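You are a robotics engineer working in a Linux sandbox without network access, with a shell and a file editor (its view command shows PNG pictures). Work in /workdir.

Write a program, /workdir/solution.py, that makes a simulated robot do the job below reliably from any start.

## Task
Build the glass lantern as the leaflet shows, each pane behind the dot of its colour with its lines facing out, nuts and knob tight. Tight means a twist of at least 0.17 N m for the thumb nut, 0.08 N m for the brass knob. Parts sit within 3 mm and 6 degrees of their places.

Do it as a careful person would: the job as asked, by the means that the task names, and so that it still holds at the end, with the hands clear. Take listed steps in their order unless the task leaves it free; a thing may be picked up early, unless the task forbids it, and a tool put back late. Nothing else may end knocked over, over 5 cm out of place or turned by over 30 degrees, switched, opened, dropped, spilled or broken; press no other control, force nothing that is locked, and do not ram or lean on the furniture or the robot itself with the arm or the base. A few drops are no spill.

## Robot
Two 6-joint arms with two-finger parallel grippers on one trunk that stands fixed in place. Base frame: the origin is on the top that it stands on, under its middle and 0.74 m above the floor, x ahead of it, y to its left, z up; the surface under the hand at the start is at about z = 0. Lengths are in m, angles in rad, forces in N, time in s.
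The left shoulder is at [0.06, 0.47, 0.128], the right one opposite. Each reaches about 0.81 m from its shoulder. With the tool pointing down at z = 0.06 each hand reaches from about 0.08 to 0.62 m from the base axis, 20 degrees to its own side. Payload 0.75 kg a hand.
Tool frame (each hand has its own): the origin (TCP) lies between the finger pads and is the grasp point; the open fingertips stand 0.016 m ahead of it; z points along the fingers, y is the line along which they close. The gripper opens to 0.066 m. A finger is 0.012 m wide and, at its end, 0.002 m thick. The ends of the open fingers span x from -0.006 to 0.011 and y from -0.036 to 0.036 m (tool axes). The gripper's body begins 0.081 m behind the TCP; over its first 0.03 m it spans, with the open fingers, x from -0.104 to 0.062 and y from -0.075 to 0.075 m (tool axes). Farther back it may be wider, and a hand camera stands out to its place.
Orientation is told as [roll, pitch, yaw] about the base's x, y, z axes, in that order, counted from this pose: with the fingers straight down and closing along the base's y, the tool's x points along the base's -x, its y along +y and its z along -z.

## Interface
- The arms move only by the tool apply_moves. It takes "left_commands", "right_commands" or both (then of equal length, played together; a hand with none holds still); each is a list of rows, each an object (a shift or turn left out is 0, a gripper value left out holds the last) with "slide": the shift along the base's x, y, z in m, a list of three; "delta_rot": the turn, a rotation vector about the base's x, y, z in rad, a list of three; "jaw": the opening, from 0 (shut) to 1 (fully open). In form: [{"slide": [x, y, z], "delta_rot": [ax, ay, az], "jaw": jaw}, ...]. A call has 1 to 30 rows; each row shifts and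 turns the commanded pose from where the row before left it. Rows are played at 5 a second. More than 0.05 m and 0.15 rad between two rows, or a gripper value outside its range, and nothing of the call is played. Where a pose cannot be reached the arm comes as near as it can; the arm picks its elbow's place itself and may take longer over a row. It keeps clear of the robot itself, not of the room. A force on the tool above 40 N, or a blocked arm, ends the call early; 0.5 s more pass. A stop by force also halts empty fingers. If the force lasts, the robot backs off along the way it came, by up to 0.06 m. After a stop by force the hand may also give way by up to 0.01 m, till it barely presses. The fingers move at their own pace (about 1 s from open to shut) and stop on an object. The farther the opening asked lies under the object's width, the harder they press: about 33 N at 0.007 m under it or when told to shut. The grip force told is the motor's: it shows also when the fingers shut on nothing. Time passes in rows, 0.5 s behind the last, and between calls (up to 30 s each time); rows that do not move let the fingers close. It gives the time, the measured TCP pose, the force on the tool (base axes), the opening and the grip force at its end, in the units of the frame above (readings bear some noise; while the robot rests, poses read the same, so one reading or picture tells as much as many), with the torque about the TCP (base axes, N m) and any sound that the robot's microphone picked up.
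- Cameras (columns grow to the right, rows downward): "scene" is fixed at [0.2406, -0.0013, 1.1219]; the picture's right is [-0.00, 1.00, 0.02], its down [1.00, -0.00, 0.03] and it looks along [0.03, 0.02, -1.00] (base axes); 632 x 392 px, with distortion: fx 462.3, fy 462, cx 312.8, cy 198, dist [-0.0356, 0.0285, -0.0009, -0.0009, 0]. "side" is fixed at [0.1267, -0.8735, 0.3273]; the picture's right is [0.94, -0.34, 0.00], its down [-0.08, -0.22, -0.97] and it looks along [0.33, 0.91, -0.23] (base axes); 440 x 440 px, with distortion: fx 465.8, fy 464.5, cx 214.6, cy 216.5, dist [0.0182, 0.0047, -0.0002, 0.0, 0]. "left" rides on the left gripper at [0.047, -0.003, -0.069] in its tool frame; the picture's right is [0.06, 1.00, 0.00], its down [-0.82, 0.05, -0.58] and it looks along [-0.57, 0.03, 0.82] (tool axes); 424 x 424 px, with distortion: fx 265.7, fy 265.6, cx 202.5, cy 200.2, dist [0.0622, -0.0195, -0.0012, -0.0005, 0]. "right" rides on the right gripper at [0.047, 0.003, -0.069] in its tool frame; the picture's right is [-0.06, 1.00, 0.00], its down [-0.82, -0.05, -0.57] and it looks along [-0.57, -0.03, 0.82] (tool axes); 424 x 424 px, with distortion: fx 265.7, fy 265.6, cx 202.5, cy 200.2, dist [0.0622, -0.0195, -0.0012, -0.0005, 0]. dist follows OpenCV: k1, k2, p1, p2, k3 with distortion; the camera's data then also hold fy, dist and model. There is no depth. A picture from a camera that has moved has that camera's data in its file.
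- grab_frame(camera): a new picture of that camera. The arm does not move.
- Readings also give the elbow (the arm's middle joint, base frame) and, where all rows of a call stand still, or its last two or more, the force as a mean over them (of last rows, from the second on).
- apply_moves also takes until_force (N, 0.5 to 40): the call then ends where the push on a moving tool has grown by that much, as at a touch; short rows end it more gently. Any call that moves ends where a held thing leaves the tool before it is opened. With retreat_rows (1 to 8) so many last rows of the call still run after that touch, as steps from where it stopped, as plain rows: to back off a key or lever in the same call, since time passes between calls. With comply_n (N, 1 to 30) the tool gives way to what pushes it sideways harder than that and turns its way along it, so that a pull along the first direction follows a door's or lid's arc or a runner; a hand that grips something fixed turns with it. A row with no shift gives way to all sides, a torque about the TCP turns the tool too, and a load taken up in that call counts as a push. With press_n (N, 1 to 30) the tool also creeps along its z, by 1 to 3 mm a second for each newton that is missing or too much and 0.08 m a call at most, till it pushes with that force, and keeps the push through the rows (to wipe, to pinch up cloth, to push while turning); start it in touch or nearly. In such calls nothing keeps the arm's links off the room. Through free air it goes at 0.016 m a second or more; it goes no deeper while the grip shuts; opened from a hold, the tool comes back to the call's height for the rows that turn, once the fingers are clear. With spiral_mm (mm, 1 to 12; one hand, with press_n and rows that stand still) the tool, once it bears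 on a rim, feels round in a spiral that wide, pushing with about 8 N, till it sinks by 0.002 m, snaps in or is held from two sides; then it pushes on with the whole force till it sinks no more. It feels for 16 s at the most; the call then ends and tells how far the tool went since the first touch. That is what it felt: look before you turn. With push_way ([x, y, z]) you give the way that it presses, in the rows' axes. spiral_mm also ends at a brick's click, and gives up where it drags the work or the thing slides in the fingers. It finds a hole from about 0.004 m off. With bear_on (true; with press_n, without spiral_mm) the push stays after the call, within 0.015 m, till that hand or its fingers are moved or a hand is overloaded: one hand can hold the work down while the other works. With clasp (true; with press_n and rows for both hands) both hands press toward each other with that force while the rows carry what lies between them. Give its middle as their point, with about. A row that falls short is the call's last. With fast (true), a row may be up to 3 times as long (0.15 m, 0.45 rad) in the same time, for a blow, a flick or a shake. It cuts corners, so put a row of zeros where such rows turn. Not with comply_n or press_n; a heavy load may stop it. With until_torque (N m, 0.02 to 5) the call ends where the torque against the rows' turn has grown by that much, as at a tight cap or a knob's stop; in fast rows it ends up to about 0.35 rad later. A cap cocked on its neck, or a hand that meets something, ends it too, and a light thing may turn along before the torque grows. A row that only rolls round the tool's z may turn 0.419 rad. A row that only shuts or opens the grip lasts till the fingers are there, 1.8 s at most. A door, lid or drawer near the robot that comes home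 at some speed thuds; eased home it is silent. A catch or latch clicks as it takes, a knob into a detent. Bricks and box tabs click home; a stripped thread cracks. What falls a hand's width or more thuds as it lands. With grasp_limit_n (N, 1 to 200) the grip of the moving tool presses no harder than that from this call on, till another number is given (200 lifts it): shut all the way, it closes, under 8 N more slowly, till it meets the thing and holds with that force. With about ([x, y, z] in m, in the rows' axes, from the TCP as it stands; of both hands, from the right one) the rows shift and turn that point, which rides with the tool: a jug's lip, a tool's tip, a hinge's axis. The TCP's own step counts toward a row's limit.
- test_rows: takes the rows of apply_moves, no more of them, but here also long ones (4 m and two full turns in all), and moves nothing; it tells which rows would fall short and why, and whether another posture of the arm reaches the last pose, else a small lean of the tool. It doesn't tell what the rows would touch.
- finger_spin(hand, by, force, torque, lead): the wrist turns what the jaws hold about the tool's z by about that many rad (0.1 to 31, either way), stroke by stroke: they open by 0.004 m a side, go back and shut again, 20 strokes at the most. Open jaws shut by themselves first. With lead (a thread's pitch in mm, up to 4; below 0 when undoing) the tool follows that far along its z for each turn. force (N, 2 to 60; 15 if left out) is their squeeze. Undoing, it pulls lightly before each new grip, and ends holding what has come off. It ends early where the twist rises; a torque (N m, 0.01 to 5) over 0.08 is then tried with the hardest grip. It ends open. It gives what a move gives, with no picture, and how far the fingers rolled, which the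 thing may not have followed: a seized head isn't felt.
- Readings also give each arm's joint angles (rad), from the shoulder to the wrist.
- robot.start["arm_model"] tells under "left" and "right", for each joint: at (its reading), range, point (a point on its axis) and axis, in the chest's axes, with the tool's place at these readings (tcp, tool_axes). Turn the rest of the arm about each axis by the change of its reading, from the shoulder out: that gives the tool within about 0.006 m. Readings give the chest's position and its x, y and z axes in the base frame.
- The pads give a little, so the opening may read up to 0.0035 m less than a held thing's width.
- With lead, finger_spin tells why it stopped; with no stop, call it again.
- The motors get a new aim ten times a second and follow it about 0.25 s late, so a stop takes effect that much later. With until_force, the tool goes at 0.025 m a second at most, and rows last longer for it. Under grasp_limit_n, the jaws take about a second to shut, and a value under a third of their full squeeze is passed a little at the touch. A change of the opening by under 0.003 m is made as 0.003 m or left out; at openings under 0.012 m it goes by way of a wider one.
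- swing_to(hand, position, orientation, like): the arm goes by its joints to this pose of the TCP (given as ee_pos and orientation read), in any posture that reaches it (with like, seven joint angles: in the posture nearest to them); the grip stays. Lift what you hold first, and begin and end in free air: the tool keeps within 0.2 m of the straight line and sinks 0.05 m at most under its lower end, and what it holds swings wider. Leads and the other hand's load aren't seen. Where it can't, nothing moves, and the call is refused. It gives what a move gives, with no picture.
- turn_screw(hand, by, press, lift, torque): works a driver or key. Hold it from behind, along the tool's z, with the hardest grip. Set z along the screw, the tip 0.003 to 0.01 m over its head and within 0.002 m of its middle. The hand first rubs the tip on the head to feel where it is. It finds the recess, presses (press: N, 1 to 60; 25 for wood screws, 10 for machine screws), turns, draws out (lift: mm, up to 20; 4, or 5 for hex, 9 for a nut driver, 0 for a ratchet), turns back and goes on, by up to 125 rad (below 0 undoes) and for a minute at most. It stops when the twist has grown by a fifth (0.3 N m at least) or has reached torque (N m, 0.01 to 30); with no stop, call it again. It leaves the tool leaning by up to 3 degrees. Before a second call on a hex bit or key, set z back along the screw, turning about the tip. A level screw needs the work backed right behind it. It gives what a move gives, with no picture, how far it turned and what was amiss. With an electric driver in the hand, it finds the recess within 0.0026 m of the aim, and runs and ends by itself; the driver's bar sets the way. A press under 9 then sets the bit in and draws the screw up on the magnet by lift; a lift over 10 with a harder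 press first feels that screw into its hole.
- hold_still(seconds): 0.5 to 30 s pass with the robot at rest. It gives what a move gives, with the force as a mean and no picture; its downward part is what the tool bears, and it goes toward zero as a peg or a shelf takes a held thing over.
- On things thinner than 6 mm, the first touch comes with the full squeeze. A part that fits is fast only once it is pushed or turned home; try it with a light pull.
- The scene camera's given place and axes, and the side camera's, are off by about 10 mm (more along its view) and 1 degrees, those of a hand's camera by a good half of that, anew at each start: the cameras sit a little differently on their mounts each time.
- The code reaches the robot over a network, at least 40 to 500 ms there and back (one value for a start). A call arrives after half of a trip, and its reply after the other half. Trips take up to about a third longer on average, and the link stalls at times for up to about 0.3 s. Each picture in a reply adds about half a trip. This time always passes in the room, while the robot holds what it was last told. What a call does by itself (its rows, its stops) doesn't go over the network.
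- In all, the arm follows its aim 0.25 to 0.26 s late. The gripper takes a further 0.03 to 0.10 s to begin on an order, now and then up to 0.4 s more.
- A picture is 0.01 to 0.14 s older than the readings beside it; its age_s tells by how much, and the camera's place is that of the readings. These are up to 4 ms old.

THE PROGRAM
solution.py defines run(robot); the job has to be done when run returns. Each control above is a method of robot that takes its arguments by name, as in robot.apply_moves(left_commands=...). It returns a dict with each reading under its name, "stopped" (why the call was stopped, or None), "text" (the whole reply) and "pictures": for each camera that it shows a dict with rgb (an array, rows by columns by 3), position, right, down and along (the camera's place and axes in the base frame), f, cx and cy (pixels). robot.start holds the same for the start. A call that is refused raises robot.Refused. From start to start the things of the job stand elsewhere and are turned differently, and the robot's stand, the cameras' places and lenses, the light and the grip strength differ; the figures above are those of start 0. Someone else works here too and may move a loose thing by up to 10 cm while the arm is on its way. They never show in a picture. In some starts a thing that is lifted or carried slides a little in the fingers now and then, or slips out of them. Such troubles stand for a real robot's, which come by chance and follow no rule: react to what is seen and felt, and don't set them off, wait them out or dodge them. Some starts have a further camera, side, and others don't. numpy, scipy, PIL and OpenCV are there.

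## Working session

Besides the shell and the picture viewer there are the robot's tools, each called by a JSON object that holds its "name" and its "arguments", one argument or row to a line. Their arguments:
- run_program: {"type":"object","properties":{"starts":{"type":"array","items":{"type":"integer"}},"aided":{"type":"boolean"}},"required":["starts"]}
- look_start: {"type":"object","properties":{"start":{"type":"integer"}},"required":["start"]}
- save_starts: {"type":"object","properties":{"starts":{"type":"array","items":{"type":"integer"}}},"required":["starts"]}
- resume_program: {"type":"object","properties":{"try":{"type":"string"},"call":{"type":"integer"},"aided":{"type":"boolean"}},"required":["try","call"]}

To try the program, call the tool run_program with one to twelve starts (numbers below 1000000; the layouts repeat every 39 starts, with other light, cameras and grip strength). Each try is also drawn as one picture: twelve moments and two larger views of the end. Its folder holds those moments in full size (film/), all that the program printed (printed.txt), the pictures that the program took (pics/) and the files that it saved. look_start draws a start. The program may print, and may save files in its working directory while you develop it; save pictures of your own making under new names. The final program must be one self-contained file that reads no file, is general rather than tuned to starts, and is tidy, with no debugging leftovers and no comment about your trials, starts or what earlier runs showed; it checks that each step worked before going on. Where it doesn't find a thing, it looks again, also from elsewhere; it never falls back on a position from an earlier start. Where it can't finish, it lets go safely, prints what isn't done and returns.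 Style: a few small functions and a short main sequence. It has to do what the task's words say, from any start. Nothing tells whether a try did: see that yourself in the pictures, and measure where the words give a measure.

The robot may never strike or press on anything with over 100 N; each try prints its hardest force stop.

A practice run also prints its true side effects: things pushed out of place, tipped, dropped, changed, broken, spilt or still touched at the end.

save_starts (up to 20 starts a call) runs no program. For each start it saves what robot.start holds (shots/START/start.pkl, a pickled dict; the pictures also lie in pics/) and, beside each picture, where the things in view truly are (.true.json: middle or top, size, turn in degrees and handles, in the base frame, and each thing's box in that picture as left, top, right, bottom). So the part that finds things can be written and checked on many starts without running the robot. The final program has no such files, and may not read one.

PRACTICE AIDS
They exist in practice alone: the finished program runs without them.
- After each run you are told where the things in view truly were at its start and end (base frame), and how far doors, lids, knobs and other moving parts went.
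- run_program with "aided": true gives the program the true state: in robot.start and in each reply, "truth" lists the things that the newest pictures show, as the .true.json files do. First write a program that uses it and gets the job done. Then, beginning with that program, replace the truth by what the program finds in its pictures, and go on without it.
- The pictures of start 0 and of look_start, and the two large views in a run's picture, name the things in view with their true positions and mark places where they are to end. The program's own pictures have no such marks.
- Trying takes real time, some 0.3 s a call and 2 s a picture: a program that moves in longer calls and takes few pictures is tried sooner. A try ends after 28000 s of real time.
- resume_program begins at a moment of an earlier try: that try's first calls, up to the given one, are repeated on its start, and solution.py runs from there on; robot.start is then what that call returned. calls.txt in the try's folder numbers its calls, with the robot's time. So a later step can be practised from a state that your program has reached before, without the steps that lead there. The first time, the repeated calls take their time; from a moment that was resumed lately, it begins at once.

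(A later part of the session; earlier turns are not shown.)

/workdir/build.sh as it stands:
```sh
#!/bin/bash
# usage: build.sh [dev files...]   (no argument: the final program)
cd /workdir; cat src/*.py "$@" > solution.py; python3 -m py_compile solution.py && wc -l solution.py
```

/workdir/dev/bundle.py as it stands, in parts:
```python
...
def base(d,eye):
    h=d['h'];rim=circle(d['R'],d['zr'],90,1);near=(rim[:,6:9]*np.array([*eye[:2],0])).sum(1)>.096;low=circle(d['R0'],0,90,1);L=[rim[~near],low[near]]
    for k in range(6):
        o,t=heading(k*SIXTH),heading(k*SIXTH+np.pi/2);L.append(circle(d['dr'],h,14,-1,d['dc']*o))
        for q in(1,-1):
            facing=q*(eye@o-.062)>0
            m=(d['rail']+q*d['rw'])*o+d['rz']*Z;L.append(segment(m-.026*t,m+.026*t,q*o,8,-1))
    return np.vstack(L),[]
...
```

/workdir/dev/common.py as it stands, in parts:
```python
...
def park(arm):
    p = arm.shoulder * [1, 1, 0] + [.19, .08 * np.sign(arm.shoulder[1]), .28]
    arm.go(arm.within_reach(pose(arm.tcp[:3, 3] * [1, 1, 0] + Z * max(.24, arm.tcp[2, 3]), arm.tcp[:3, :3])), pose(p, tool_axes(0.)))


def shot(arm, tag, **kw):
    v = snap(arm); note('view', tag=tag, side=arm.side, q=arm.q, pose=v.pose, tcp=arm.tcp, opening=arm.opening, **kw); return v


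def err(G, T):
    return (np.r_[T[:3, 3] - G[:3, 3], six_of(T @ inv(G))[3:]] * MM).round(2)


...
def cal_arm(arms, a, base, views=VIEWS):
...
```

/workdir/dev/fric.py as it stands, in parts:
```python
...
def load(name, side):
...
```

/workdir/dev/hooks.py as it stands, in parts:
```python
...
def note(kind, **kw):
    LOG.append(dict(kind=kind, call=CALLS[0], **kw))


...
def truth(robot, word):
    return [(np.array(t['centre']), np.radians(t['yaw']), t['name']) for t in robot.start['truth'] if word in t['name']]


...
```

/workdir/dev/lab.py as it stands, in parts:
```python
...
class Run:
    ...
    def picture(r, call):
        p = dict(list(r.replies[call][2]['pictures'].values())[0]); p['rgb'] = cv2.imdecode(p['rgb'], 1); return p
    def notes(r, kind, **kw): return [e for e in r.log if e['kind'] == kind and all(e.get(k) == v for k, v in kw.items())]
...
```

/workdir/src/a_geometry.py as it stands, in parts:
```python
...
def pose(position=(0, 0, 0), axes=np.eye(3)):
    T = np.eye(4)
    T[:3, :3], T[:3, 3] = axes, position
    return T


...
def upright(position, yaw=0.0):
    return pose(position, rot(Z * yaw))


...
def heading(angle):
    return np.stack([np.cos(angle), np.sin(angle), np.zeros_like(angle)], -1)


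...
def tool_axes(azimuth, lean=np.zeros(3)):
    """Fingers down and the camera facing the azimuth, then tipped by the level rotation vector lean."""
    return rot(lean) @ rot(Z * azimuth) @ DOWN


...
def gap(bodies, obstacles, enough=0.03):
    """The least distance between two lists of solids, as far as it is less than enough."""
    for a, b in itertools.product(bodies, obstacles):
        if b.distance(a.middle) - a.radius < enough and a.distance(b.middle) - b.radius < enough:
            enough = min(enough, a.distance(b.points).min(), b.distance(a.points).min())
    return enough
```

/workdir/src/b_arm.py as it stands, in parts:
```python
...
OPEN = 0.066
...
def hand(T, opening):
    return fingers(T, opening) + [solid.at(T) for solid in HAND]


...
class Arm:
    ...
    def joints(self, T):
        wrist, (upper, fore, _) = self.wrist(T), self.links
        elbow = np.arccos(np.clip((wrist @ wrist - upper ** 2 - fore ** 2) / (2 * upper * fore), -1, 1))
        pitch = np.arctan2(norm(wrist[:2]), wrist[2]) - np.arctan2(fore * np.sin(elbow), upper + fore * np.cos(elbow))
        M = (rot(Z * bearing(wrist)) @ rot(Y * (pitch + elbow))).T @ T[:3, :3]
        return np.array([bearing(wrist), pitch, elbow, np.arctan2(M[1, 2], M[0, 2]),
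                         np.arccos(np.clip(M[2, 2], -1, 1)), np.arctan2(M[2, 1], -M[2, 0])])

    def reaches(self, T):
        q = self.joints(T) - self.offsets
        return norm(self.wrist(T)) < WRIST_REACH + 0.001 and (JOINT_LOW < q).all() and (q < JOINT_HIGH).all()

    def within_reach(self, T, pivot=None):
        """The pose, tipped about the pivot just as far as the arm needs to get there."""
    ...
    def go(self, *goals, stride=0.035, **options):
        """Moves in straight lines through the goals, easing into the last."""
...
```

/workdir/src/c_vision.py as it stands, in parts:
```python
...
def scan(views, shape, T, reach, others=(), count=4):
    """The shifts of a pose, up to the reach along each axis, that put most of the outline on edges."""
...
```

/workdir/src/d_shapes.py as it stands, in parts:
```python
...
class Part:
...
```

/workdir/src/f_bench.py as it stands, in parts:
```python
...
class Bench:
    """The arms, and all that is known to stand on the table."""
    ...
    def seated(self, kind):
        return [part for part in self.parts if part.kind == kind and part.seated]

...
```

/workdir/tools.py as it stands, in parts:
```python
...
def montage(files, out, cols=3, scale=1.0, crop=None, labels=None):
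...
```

{"name": "resume_program", "arguments": {
  "try": "019_start7",
  "call": 85,
  "aided": true
}}

```text
start 7: the program ran to its end; ended at 852 s after 370 calls; force stops 0; side effects: none; picture: runs/020_start7/film.png
truly, at the start (base frame, m): slate lantern base middle [0.198, -0.024, 0.072], turned -84.0 degrees; grooved post middle [0.219, 0.276, 0.067], turned 29.0 degrees; grooved post middle [0.25, 0.219, 0.067], turned 29.0 degrees; grooved post middle [0.281, 0.162, 0.067], turned 29.0 degrees; grooved post middle [0.272, 0.305, 0.067], turned 29.0 degrees; grooved post middle [0.303, 0.248, 0.067], turned 29.0 degrees; grooved post middle [0.334, 0.191, 0.067], turned 29.0 degrees; red pane middle [0.211, -0.326, 0.062], turned -166.0 degrees; orange pane middle [0.181, -0.21, 0.062], turned -166.0 degrees; yellow pane middle [0.23, -0.404, 0.062], turned -166.0 degrees; green pane middle [0.191, -0.248, 0.062], turned -166.0 degrees; blue pane middle [0.221, -0.365, 0.062], turned -166.0 degrees; purple pane middle [0.201, -0.287, 0.062], turned -166.0 degrees; glass candle cup middle [0.432, 0.037, 0.016], turned 122.0 degrees; votive candle middle [0.599, -0.449, 0.025], turned -63.0 degrees; top ring middle [0.558, 0.256, 0.02], turned -96.0 degrees
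truly, at the end (base frame, m): slate lantern base middle [0.198, -0.024, 0.072], turned -84.0 degrees; grooved post middle [0.141, -0.067, 0.073], turned -143.0 degrees; grooved post middle [0.207, -0.095, 0.073], turned -82.0 degrees; grooved post middle [0.264, -0.053, 0.073], turned -24.0 degrees; grooved post middle [0.256, 0.018, 0.073], turned 35.0 degrees; grooved post middle [0.191, 0.048, 0.073], turned 94.0 degrees; grooved post middle [0.132, 0.005, 0.073], turned 157.0 degrees; red pane middle [0.136, -0.03, 0.075], turned -83.0 degrees; orange pane middle [0.173, -0.08, 0.075], turned -23.0 degrees; yellow pane middle [0.236, -0.073, 0.075], turned 36.0 degrees; green pane middle [0.26, -0.018, 0.075], turned 96.0 degrees; blue pane middle [0.224, 0.033, 0.075], turned 156.0 degrees; purple pane middle [0.16, 0.026, 0.075], turned -144.0 degrees; glass candle cup middle [0.199, -0.024, 0.036], turned 23.0 degrees; votive candle middle [0.199, -0.024, 0.05], turned -56.0 degrees; top ring middle [0.199, -0.025, 0.13], turned 157.0 degrees
0 1.0 0.2 0.3 0.0 0.0 -0.0
  405 fit held/line_up pane 0.89 0.2 -0.1 -0.1 -0.1 -0.1 0.0
  405 fit base/locate base 0.98 -0.0 0.1 -0.1 0.0 0.0 -0.2
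  407 fit held/line_up pane 0.89 0.2 0.2 0.5 0.2 -0.2 -0.0
  407 fit base/locate base 0.98 -0.3 -0.1 -0.0 0.0 0.0 -0.0
  409 fit held/line_up pane 0.92 -0.5 -0.3 0.2 -0.1 0.2 -0.0
  409 fit base/locate base 0.99 -0.0 -0.0 -0.2 0.0 0.0 -0.1
  411 fit held/line_up pane 0.89 0.1 0.1 0.0 0.1 -0.0 -0.0
  411 fit base/locate base 0.97 0.0 -0.1 0.0 0.0 0.0 -0.0
  411 LINED probe [0. 0. 0.] off [ 0.33 -0.32  5.44] turn 0.0 tilt [ 0.04 -0.11] [ 5.3 25.3  8.7]
  413 fit held/insert pane 0.87 0.2 0.1 0.0 0.1 -0.1 -0.0
  415 fit held/insert pane 0.79 1.6 1.9 4.0 2.1 -2.7 0.0
  417 fit held/insert pane 0.94 0.2 0.9 -0.1 0.3 0.0 0.0
  419 fit held/insert pane 0.96 0.7 -0.0 -0.2 -0.0 -0.3 0.0
  down [1.4 2.6 1.7] -0.2 [-0.3  6.4 22.8]
  422 fit base/put base 0.96 -0.1 0.8 -0.2 0.0 -0.0 0.3
  422 fit standing/put pane 0.97 0.1 -0.1 -0.2 -0.0 -0.0 -0.5
RESULT pane [-0.  -0.1 -0.2] -0.5
== checkpoint panes call 422
422 PLAN ring  left lean 0.00 q5 -0.75 -> 0.29  (0.0s)
  425 fit standing/take ring 0.63 9.0 2.3 0.6 -0.0 0.0 -0.1
  427 fit standing/take ring 0.65 -0.0 -0.4 0.2 -0.0 0.0 -0.1
  429 fit standing/take ring 0.69 -0.2 -0.2 0.6 -0.0 -0.0 0.1
  432 fit held/take ring 0.70 -2.2 -2.2 -0.8 -0.3 -0.7 -2.4
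  434 fit held/insert ring 0.69 -0.0 -0.1 0.1 -0.0 0.2 -0.4
  434 fit base/locate base 0.00 0.0 0.0 0.0 -0.0 0.0 0.0
  436 fit held/line_up ring 0.71 -0.2 -0.0 0.4 0.3 0.1 0.5
  436 fit base/locate base 0.00 0.0 0.0 0.0 0.0 0.0 0.0
  438 fit held/line_up ring 0.72 -0.2 -0.0 0.7 0.4 0.3 0.0
  438 fit base/locate base 0.00 0.0 0.0 0.0 -0.0 0.0 0.0
  440 fit held/line_up ring 0.68 0.2 -0.1 -0.4 -0.1 -0.1 0.1
  440 fit base/locate base 0.00 0.0 0.0 0.0 -0.0 0.0 0.0
  442 fit held/line_up ring 0.67 0.2 -0.3 -0.4 -0.1 -0.0 -0.3
  442 fit base/locate base 0.00 0.0 0.0 0.0 0.0 0.0 0.0
  442 LINED probe [0. 0. 0.] off [0.21 0.09 2.52] turn -0.3 tilt [-0.21 -0.01] [  8.7 -19.9   1. ]
  444 fit held/insert ring 0.73 -0.1 0.2 0.3 -0.1 0.1 -0.0
  446 fit held/insert ring 0.69 -0.2 0.3 0.0 0.3 0.0 0.2
  448 fit held/insert ring 0.65 0.2 1.1 -0.4 -0.3 0.2 -1.0
  450 fit held/insert ring 0.75 0.4 0.1 -0.1 -1.2 -0.2 0.2
  down [-0.5 -1.1 -2.2] -0.3 [  6.  -13.4  19.8]
  453 fit base/put base 0.00 0.0 0.0 0.0 0.0 -0.0 0.0
  453 fit standing/put ring 0.68 -0.3 -1.6 0.3 -0.0 0.0 -0.2
RESULT ring [-1.6 -0.4  0.3] -0.2
== checkpoint ring call 453
```

```bash
cd /workdir && grep -E "PLAN|LINED|down|RESULT|STOP|held/insert" runs/020_start7/printed.txt | cut -c1-130
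```

```text
85 PLAN post  left lean 0.24 q5 0.14 -> 2.61  (0.1s)
  100 fit held/insert post 0.93 -0.2 -0.2 -0.1 -0.1 0.1 -0.1
  108 LINED probe [0. 0. 0.] off [0.19 0.76 3.73] turn 0.0 tilt [0.08 0.12] [  3.7 -29.   10.8]
  110 fit held/insert post 0.93 0.0 -0.9 -0.0 -0.6 -0.0 -0.0
  112 fit held/insert post 0.92 -0.3 0.3 0.2 0.3 0.2 0.3
  down [-0.6 -0.6 -0.5] 0.1 [ 0.7 -4.4  5.9]
RESULT post [-0.2 -0.6 -0.9] 0.0
115 PLAN post  left lean 0.46 q5 1.42 -> -2.54  (0.1s)
  127 fit held/insert post 0.90 0.1 0.4 -0.0 -0.2 0.0 -1.7
  139 LINED probe [0. 0. 0.] off [ 0.05 -0.83  3.95] turn 0.0 tilt [-0.29 -0.17] [  9.7 -28.4  10. ]
  141 fit held/insert post 0.97 -0.0 -0.3 -0.0 -0.2 0.0 -0.0
  147 LINED probe [0. 0. 0.] off [ 0.24 -0.47  9.85] turn 0.2 tilt [-0.42 -0.16] [  8.7 -22.2   9.8]
  149 fit held/insert post 0.98 -0.0 -0.6 -0.0 -0.2 0.0 -0.1
  151 fit held/insert post 0.96 -0.0 0.2 0.2 0.2 -0.0 -0.1
  down [-1.8  1.3 -1.2] -0.2 [ 3.  -6.9 12.9]
RESULT post [-0.3  0.3 -0.5] -0.1
154 PLAN post  left lean -0.35 q5 -0.98 -> 0.02  (0.1s)
  169 fit held/insert post 1.00 0.0 -0.1 -0.0 -0.1 -0.0 -0.1
  173 LINED probe [0. 0. 0.] off [-0.43 -0.53  3.59] turn -0.1 tilt [ 0.08 -0.09] [ 11.1 -25.6  10. ]
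  175 fit held/insert post 1.00 -0.0 0.0 0.1 -0.0 -0.0 0.0
  177 fit held/insert post 0.98 -0.3 0.7 0.0 0.3 0.2 -0.1
  down [-0.9 -1.3  0.5] 0.1 [ 0.9 -1.2  9.6]
RESULT post [-0.2  0.8 -1.7] 0.1
180 PLAN post  left lean -0.12 q5 0.47 -> -0.22  (0.1s)
  191 fit held/insert post 0.92 -0.3 0.1 0.0 0.0 0.2 -0.1
  203 LINED probe [0. 0. 0.] off [0.55 0.4  3.07] turn -0.1 tilt [-0.24  0.01] [  9.5 -23.2   9.5]
  205 fit held/insert post 0.88 -0.0 0.0 0.0 -0.0 0.0 0.0
  207 fit held/insert post 0.87 -0.1 0.5 0.0 0.3 0.0 0.0
  down [-0.   1.   0.2] 0.5 [-0.2 -1.3 11.1]
RESULT post [ 0.4  0.7 -0.9] 0.6
210 PLAN post  left lean 0.00 q5 0.59 -> -1.10  (0.1s)
  223 fit held/insert post 0.88 -0.3 -0.2 -1.6 -0.3 -0.9 -1.8
  231 LINED probe [0. 0. 0.] off [-0.33  0.96  3.81] turn 0.3 tilt [-0.04 -0.06] [  7.2 -20.5   7.2]
  233 fit held/insert post 0.91 -0.4 -0.0 0.0 -0.0 0.2 -0.0
  235 fit held/insert post 0.89 0.1 0.2 0.2 0.1 -0.1 -0.5
  down [-0.2 -0.4  0. ] -0.4 [-1.6  1.6  7.8]
RESULT post [ 0.1 -0.8 -0.9] -0.4
238 PLAN post  left lean 0.00 q5 1.58 -> -1.24  (0.1s)
  249 fit held/insert post 0.95 -0.3 0.1 -0.0 0.0 0.1 0.1
  255 LINED probe [0. 0. 0.] off [-0.03  0.19  3.63] turn 0.1 tilt [ 0.12 -0.01] [  4.  -26.4  10.2]
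  257 fit held/insert post 0.93 0.0 -0.0 -0.0 -0.0 0.0 0.1
  259 fit held/insert post 0.90 -0.3 0.2 0.0 0.1 0.2 0.3
  down [-0.5  0.3 -0.2] 0.2 [-0.9 -2.7  5.5]
RESULT post [-0.5  0.1 -0.8] 0.1
262 PLAN pane red right lean 0.00 q5 0.52 -> -0.31  (0.0s)
  274 fit held/insert pane 0.96 0.7 0.3 -0.1 0.1 -0.3 -0.0
  278 LINED probe [0. 0. 0.] off [-0.33  0.35  4.68] turn -0.1 tilt [0.14 0.12] [ 3.  20.6  5.8]
  280 fit held/insert pane 1.00 0.2 0.4 -0.1 0.2 -0.1 0.0
  282 fit held/insert pane 0.95 0.6 -5.8 3.0 -3.5 -0.4 -0.0
  284 fit held/insert pane 0.86 -0.0 -0.4 -0.4 -0.4 -0.0 0.0
  286 fit held/insert pane 0.90 0.1 -0.6 -0.3 -0.6 -0.1 -0.0
  down [ 1.1 -0.5  1.7] -0.1 [ 0.7 -0.9 25.9]
RESULT pane [ 0.6 -0.3  2.1] 0.0
289 PLAN pane orange right lean 0.00 q5 0.89 -> -1.48  (0.0s)
  300 fit held/insert pane 0.93 0.1 0.5 0.3 0.2 0.0 0.0
  302 LINED probe [0. 0. 0.] off [-0.12 -0.42  4.91] turn -0.2 tilt [ 0.24 -0.41] [ 4.9 16.8  5.6]
  304 fit held/insert pane 0.91 -0.0 -0.2 0.2 0.0 0.2 0.0
  306 fit held/insert pane 0.96 2.7 -1.4 4.1 0.0 0.1 -0.0
  308 fit held/insert pane 0.90 -1.1 2.2 -5.1 0.3 -0.2 -0.0
  down [-2.3 -4.4 -1.1] -0.3 [ 4.9  2.  24.7]
RESULT pane [ 0.4 -0.5  6.9] 0.8
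311 PLAN pane yellow right lean 0.00 q5 0.13 -> -2.65  (0.0s)
  323 fit held/insert pane 0.89 0.9 0.9 0.3 0.6 -0.8 0.0
  325 LINED probe [0. 0. 0.] off [0.1  0.05 3.28] turn 0.0 tilt [ 0.53 -0.12] [ 7.4 15.6  7.1]
  327 fit held/insert pane 0.88 -0.3 -0.2 -0.4 -0.1 0.1 0.0
  329 fit held/insert pane 0.95 -0.1 -0.1 -0.1 0.0 0.0 -0.0
  331 fit held/insert pane 1.00 0.1 0.2 0.0 0.2 -0.2 0.0
  333 fit held/insert pane 0.96 3.2 1.9 0.1 0.1 -0.1 0.0
  down [-7.7 -2.1  2.5] -0.2 [ 0.8  2.8 23.9]
RESULT pane [ 2.7 -0.9  4.9] -0.2
336 PLAN pane green right lean 0.00 q5 -2.35 -> -0.55  (0.0s)
  349 fit held/insert pane 0.93 1.0 0.6 -0.2 0.3 -0.4 0.1
  355 LINED probe [0. 0. 0.] off [ 0.91 -0.18  4.76] turn 0.1 tilt [-0.25  0.08] [10.9 24.7  9.4]
  357 fit held/insert pane 0.97 0.0 0.3 -0.1 0.2 0.0 0.0
  359 fit held/insert pane 1.00 -0.2 -0.1 0.1 -0.0 0.1 0.0
  down [-0.  -0.4 -1.6] 0.0 [ 2.9  5.  11.3]
RESULT pane [ 0.1 -0.2  4.3] 0.1
362 PLAN pane blue right lean 0.00 q5 0.33 -> 1.64  (0.0s)
  377 fit held/insert pane 0.85 -0.2 -0.3 0.2 -0.1 0.1 0.0
  385 LINED probe [0. 0. 0.] off [-0.5   0.51  3.63] turn -0.0 tilt [ 3.16 -1.13] [ -8.  -25.7 -13.6]
  387 fit held/insert pane 0.94 -0.1 0.0 0.1 0.0 0.1 0.0
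  389 fit held/insert pane 0.90 0.1 0.1 -0.2 -0.0 -0.1 -0.0
  down [0.1 1.1 0.6] 0.0 [3.1 9.3 9.2]
RESULT pane [ 0.1 -0.   1.2] 0.2
392 PLAN pane purple right lean -0.12 q5 0.78 -> 0.76  (0.0s)
  403 fit held/insert pane 0.89 1.0 -0.5 -3.7 -0.5 0.0 -0.1
  411 LINED probe [0. 0. 0.] off [ 0.33 -0.32  5.44] turn 0.0 tilt [ 0.04 -0.11] [ 5.3 25.3  8.7]
  413 fit held/insert pane 0.87 0.2 0.1 0.0 0.1 -0.1 -0.0
  415 fit held/insert pane 0.79 1.6 1.9 4.0 2.1 -2.7 0.0
  417 fit held/insert pane 0.94 0.2 0.9 -0.1 0.3 0.0 0.0
  419 fit held/insert pane 0.96 0.7 -0.0 -0.2 -0.0 -0.3 0.0
  down [1.4 2.6 1.7] -0.2 [-0.3  6.4 22.8]
RESULT pane [-0.  -0.1 -0.2] -0.5
422 PLAN ring  left lean 0.00 q5 -0.75 -> 0.29  (0.0s)
  434 fit held/insert ring 0.69 -0.0 -0.1 0.1 -0.0 0.2 -0.4
  442 LINED probe [0. 0. 0.] off [0.21 0.09 2.52] turn -0.3 tilt [-0.21 -0.01] [  8.7 -19.9   1. ]
  444 fit held/insert ring 0.73 -0.1 0.2 0.3 -0.1 0.1 -0.0
  446 fit held/insert ring 0.69 -0.2 0.3 0.0 0.3 0.0 0.2
  448 fit held/insert ring 0.65 0.2 1.1 -0.4 -0.3 0.2 -1.0
  450 fit held/insert ring 0.75 0.4 0.1 -0.1 -1.2 -0.2 0.2
  down [-0.5 -1.1 -2.2] -0.3 [  6.  -13.4  19.8]
RESULT ring [-1.6 -0.4  0.3] -0.2
```

View /workdir/runs/020_start7/film.png

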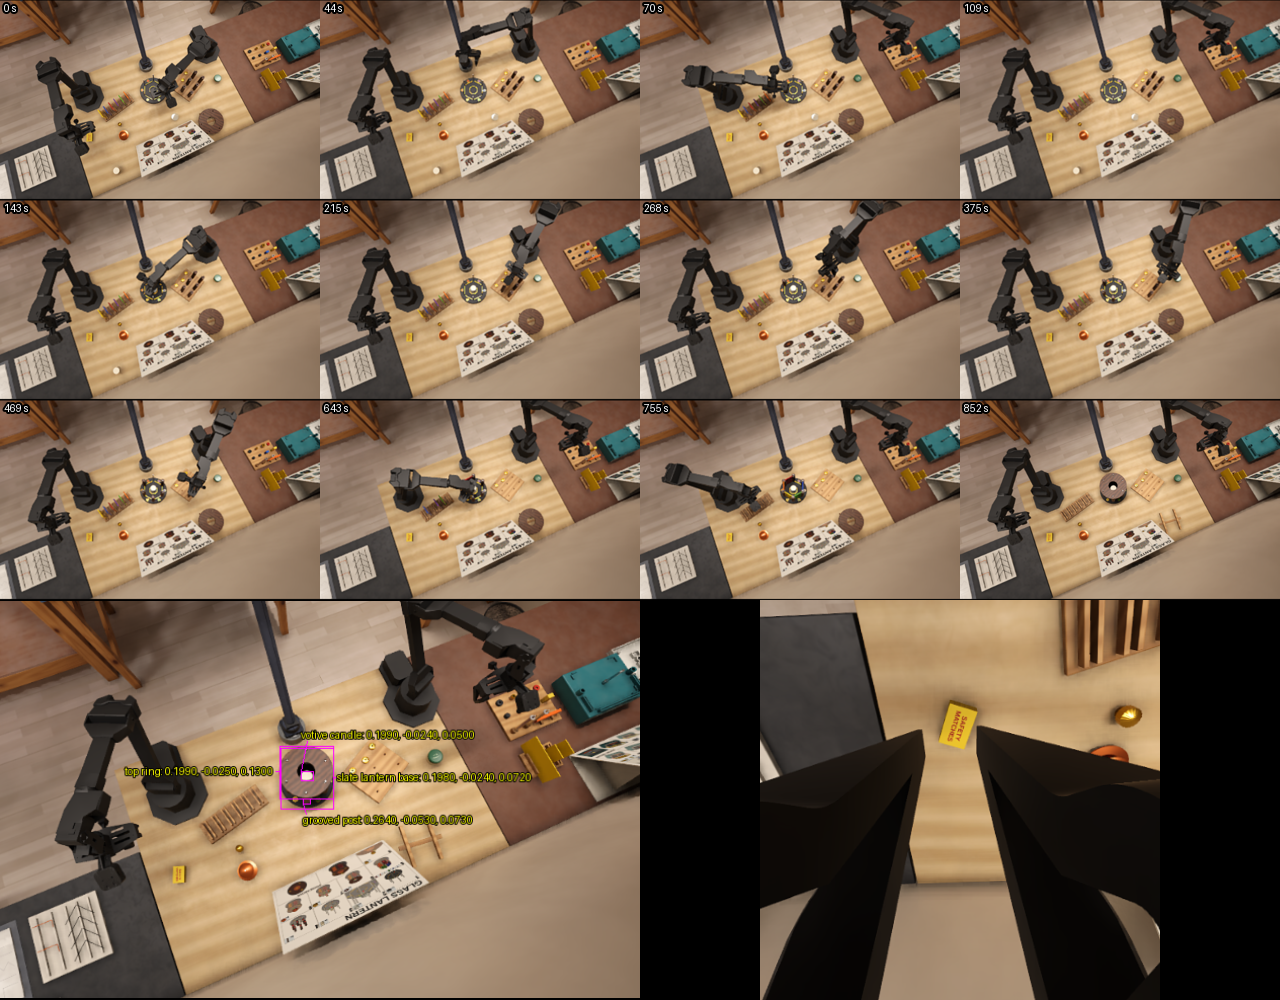

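```bash
cd /workdir
cat dev/x1.py | head -60; cat > tmp/a.py <<'EOF'
from dev.lab import *
r=Run('009_start16')
V=r.notes('view');print([(e['call'],e['tag'],e['side']) for e in V])
V=[e for e in V if e['tag']!='base']
montage([r.picture(e['call'])['rgb'][...,::-1] for e in V],'tmp/m1.png',5,scale=.85,labels=['%d %s'%(e['call'],e['side']) for e in V])
EOF
./py tmp/a.py
```

```text
def coarse_shift(view, shape, T, rad=45):
    points, uv, n, change = outline_in(view, shape, T)
    G = cv2.GaussianBlur(view.image.max(2), (0, 0), 1.5)
    gx, gy = cv2.Sobel(G, cv2.CV_32F, 1, 0), cv2.Sobel(G, cv2.CV_32F, 0, 1); m = np.hypot(gx, gy) + 40
    gx, gy = np.pad(gx / m, rad), np.pad(gy / m, rad); S = np.zeros((2 * rad + 1,) * 2)
    for (x, y), nn, sg in zip(uv.round().astype(int), n, change):
        d = gx[y:y + 2 * rad + 1, x:x + 2 * rad + 1] * nn[0] + gy[y:y + 2 * rad + 1, x:x + 2 * rad + 1] * nn[1]
        S += d * sg if sg else .5 * np.abs(d)
    y, x = np.unravel_index(S.argmax(), S.shape); c = uv.mean(0); a, b = view.rays(np.array([c, c + [x - rad, y - rad]]))
    return turned_about(T, view.pose[:3, 3], np.cross(a / norm(a), b / norm(b)))


def park(arm):
    p = arm.shoulder * [1, 1, 0] + [.19, .08 * np.sign(arm.shoulder[1]), .28]
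    arm.go(pose(arm.tcp[:3, 3] * [1, 1, 0] + Z * max(.24, arm.tcp[2, 3]), arm.tcp[:3, :3]), pose(p, tool_axes(0.)))


def shot(arm, tag):
    v = snap(arm); note('view', tag=tag, side=arm.side, q=v.q, pose=v.pose, tcp=arm.tcp, opening=arm.opening); return v


def settle(arm, G, n=4):
    for i in range(n):
        e = six_of(inv(G) @ arm.tcp) * MM
        print('   settle', i, e.round(2))
        arm.go(G)


def run(robot):
    robot = Proxy(robot)
    try: main(robot)
    except Exception: traceback.print_exc(file=__import__('sys').stdout)
    dump(robot)


VIEWS = [(0, 0, .3, .30), (0, 0, .6, .36), (1.4, 0, .3, .28), (-1.4, 0, .3, .28), (0, 0, 0, .25), (2.6, 0, .6, .28), (.7, 1.2, .45, .27), (-.7, -1.2, .45, .27)]


def main(robot):
    arms = L, R = Arm(robot, 'left'), Arm(robot, 'right')
    for a in arms: park(a)
    robot.grab_frame(camera='scene'); note('scene')
    c, yaw, _ = truth(robot, 'base')[0]
    base = Part('base', upright(c * [1, 1, 0], yaw - np.pi / 2)); B0 = base.pose
    for a in arms:
        for az, tw, lean, d in VIEWS:
            t = base.pose[:3, 3] + Z * .02; r = a.radial(t)
            G = viewpoint(a, t, r + az, tipping(r + tw, lean), d)
            if G[2, 3] < .175: G = a.within_reach(lifted(G, .175 - G[2, 3]))
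            if not a.reaches(G): print('skip', az, tw, lean); continue
            a.go(G); v = shot(a, 'base')
            T = coarse_shift(v, base.shape, base.pose)
            T, share, H = fit([v], base.shape, T, [.02] * 3 + [.1] * 3)
            print(a.side[0], az, tw, 'share %.2f' % share, (six_of(inv(base.pose) @ T) * MM).round(2), 'miss', (six_of(inv(G) @ a.tcp) * MM).round(1))
            if share > .5: record_sighting(a, v, T, H); calibrate(arms, base)
        print(a.offsets * 1e3, six_of(inv(a.bracket) @ a.mount) * 1e3, six_of(inv(B0) @ base.pose) * MM)
        # survey views
        sg = np.sign(a.shoulder[1])
[(5, 'base', 'left'), (7, 'base', 'left'), (9, 'base', 'left'), (11, 'base', 'left'), (13, 'base', 'left'), (15, 'base', 'left'), (17, 'base', 'left'), (19, 'base', 'left'), (21, 'survey', 'left'), (23, 'survey', 'left'), (25, 'survey', 'left'), (32, 'jaw', 'left'), (34, 'jaw', 'left'), (36, 'jaw', 'left'), (38, 'jaw', 'left'), (40, 'jaw', 'left'), (42, 'jaw', 'left'), (45, 'base', 'right'), (47, 'base', 'right'), (49, 'base', 'right'), (51, 'base', 'right'), (53, 'base', 'right'), (55, 'base', 'right'), (57, 'base', 'right'), (59, 'base', 'right'), (61, 'survey', 'right'), (63, 'survey', 'right'), (65, 'survey', 'right'), (67, 'survey', 'right'), (69, 'survey', 'right')]
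```

View /workdir/tmp/m1.png

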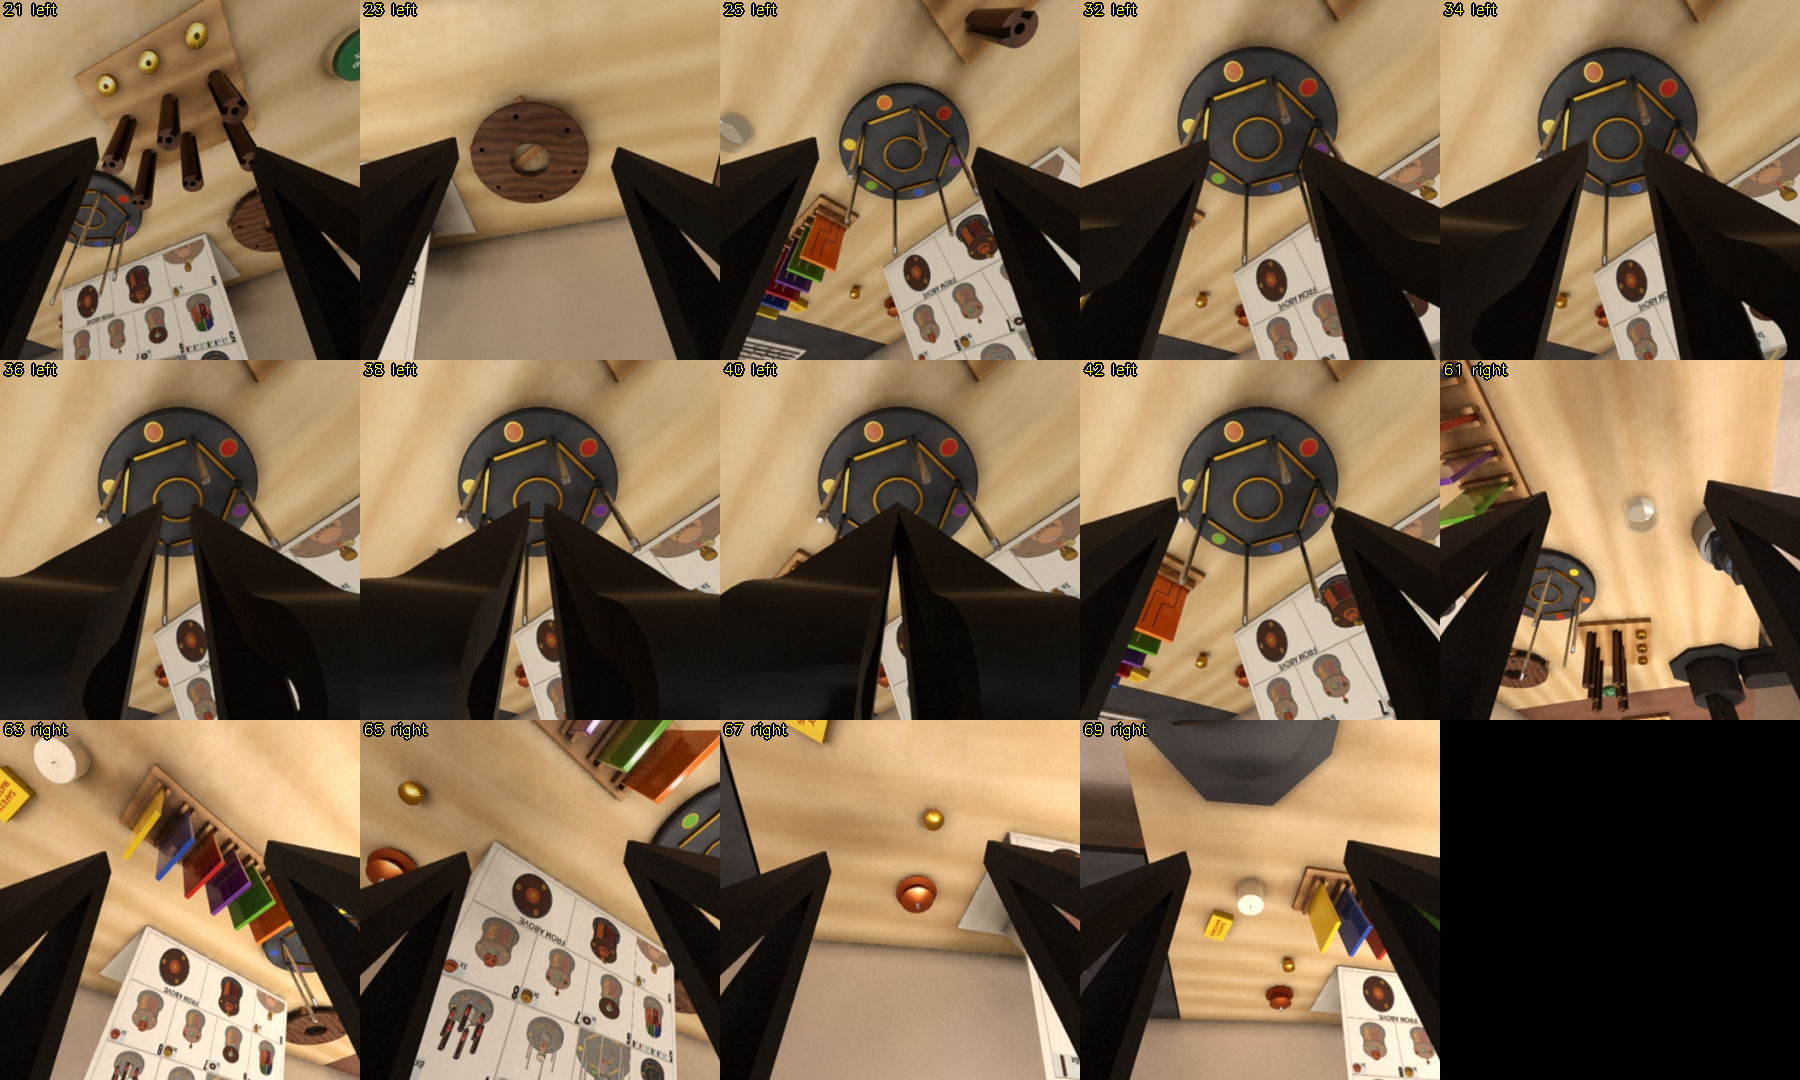

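```bash
cd /workdir && cat > dev/y2.py <<'EOF'


def survey_poses(arm):
    inward = -np.sign(arm.shoulder[1])
    fan = inward * np.radians([76, 50, 24, -2])
    stations = [(0.42, 0, a) for a in fan] + [(0.2, 0, a) for a in fan[::-1]] + [(0.47, 2.5, a) for a in fan]
    return [arm.within_reach(pose(arm.shoulder * [1, 1, 0] + r * heading(a) + 0.29 * Z, tool_axes(a + inward * turn)))
            for r, turn, a in stations]


def main(robot):
    b = Bench(robot)
    c, yaw, _ = truth(robot, 'base')[0]
    b.base = Part('base', upright(c * [1, 1, 0], yaw - np.pi / 2)); b.parts.append(b.base)
    for a in b.arms: park(a)
    for a in b.arms:
        for T in survey_poses(a)[:2]:
            a.go(T); shot(a, 'first')
        cal_arm(b.arms, a, b.base); park(a)
    for a in b.arms:
        for T in survey_poses(a):
            if not a.reaches(T): print('unreachable', a.joints(T)); continue
            a.go(T); shot(a, 'survey')
        park(a)
    note('cal', base=b.base.pose, cal=[(a.offsets, a.mount, a.bracket) for a in b.arms])
    print(err(upright(c * [1, 1, 0], yaw - np.pi / 2), b.base.pose))
EOF
./build.sh dev/hooks.py dev/common.py dev/y2.py; cat > tmp/a.py <<'EOF'
from dev.lab import *
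st=pickle.load(open('shots/7/start.pkl','rb'))
class R: start=st
b=Bench(R)
for a in b.arms:
    for T in s.survey_poses(a): print(a.reaches(T),T[:3,3].round(2),a.joints(T).round(2),round(gap(hand(T,OPEN),b.fixtures,.1),3),round(max(x.points[:,0].max() for x in hand(T,OPEN)),3))
EOF
./py tmp/a.py | head -12
```

```text
1021 solution.py
True [0.16 0.06 0.29] [-1.33  0.45  0.83  0.    1.86 -0.  ] 0.073 0.245
True [0.33 0.15 0.29] [-0.87  0.45  0.83  0.    1.86  0.  ] 0.1 0.417
True [0.44 0.3  0.29] [-0.42  0.45  0.83  0.    1.86 -0.  ] 0.1 0.55
True [0.48 0.48 0.29] [ 0.03  0.45  0.83  0.    1.86 -0.  ] 0.1 0.586
True [0.26 0.48 0.29] [ 0.03 -0.3   1.64  0.    1.81 -0.  ] 0.1 0.366
True [0.24 0.39 0.29] [-0.42 -0.3   1.64  0.    1.81  0.  ] 0.1 0.349
True [0.19 0.32 0.29] [-0.87 -0.3   1.64  0.    1.81  0.  ] 0.1 0.275
True [0.11 0.28 0.29] [-1.33 -0.3   1.64  0.    1.81  0.  ] 0.1 0.192
True [0.17 0.01 0.29] [-1.33  0.71  0.41  0.    2.02  2.5 ] 0.064 0.249
True [0.36 0.11 0.29] [-0.87  0.71  0.41  0.    2.02  2.5 ] 0.1 0.427
True [0.49 0.28 0.29] [-0.42  0.71  0.41  0.    2.02  2.5 ] 0.1 0.554
True [0.53 0.49 0.29] [0.03 0.71 0.41 0.   2.02 2.5 ] 0.1 0.604
```

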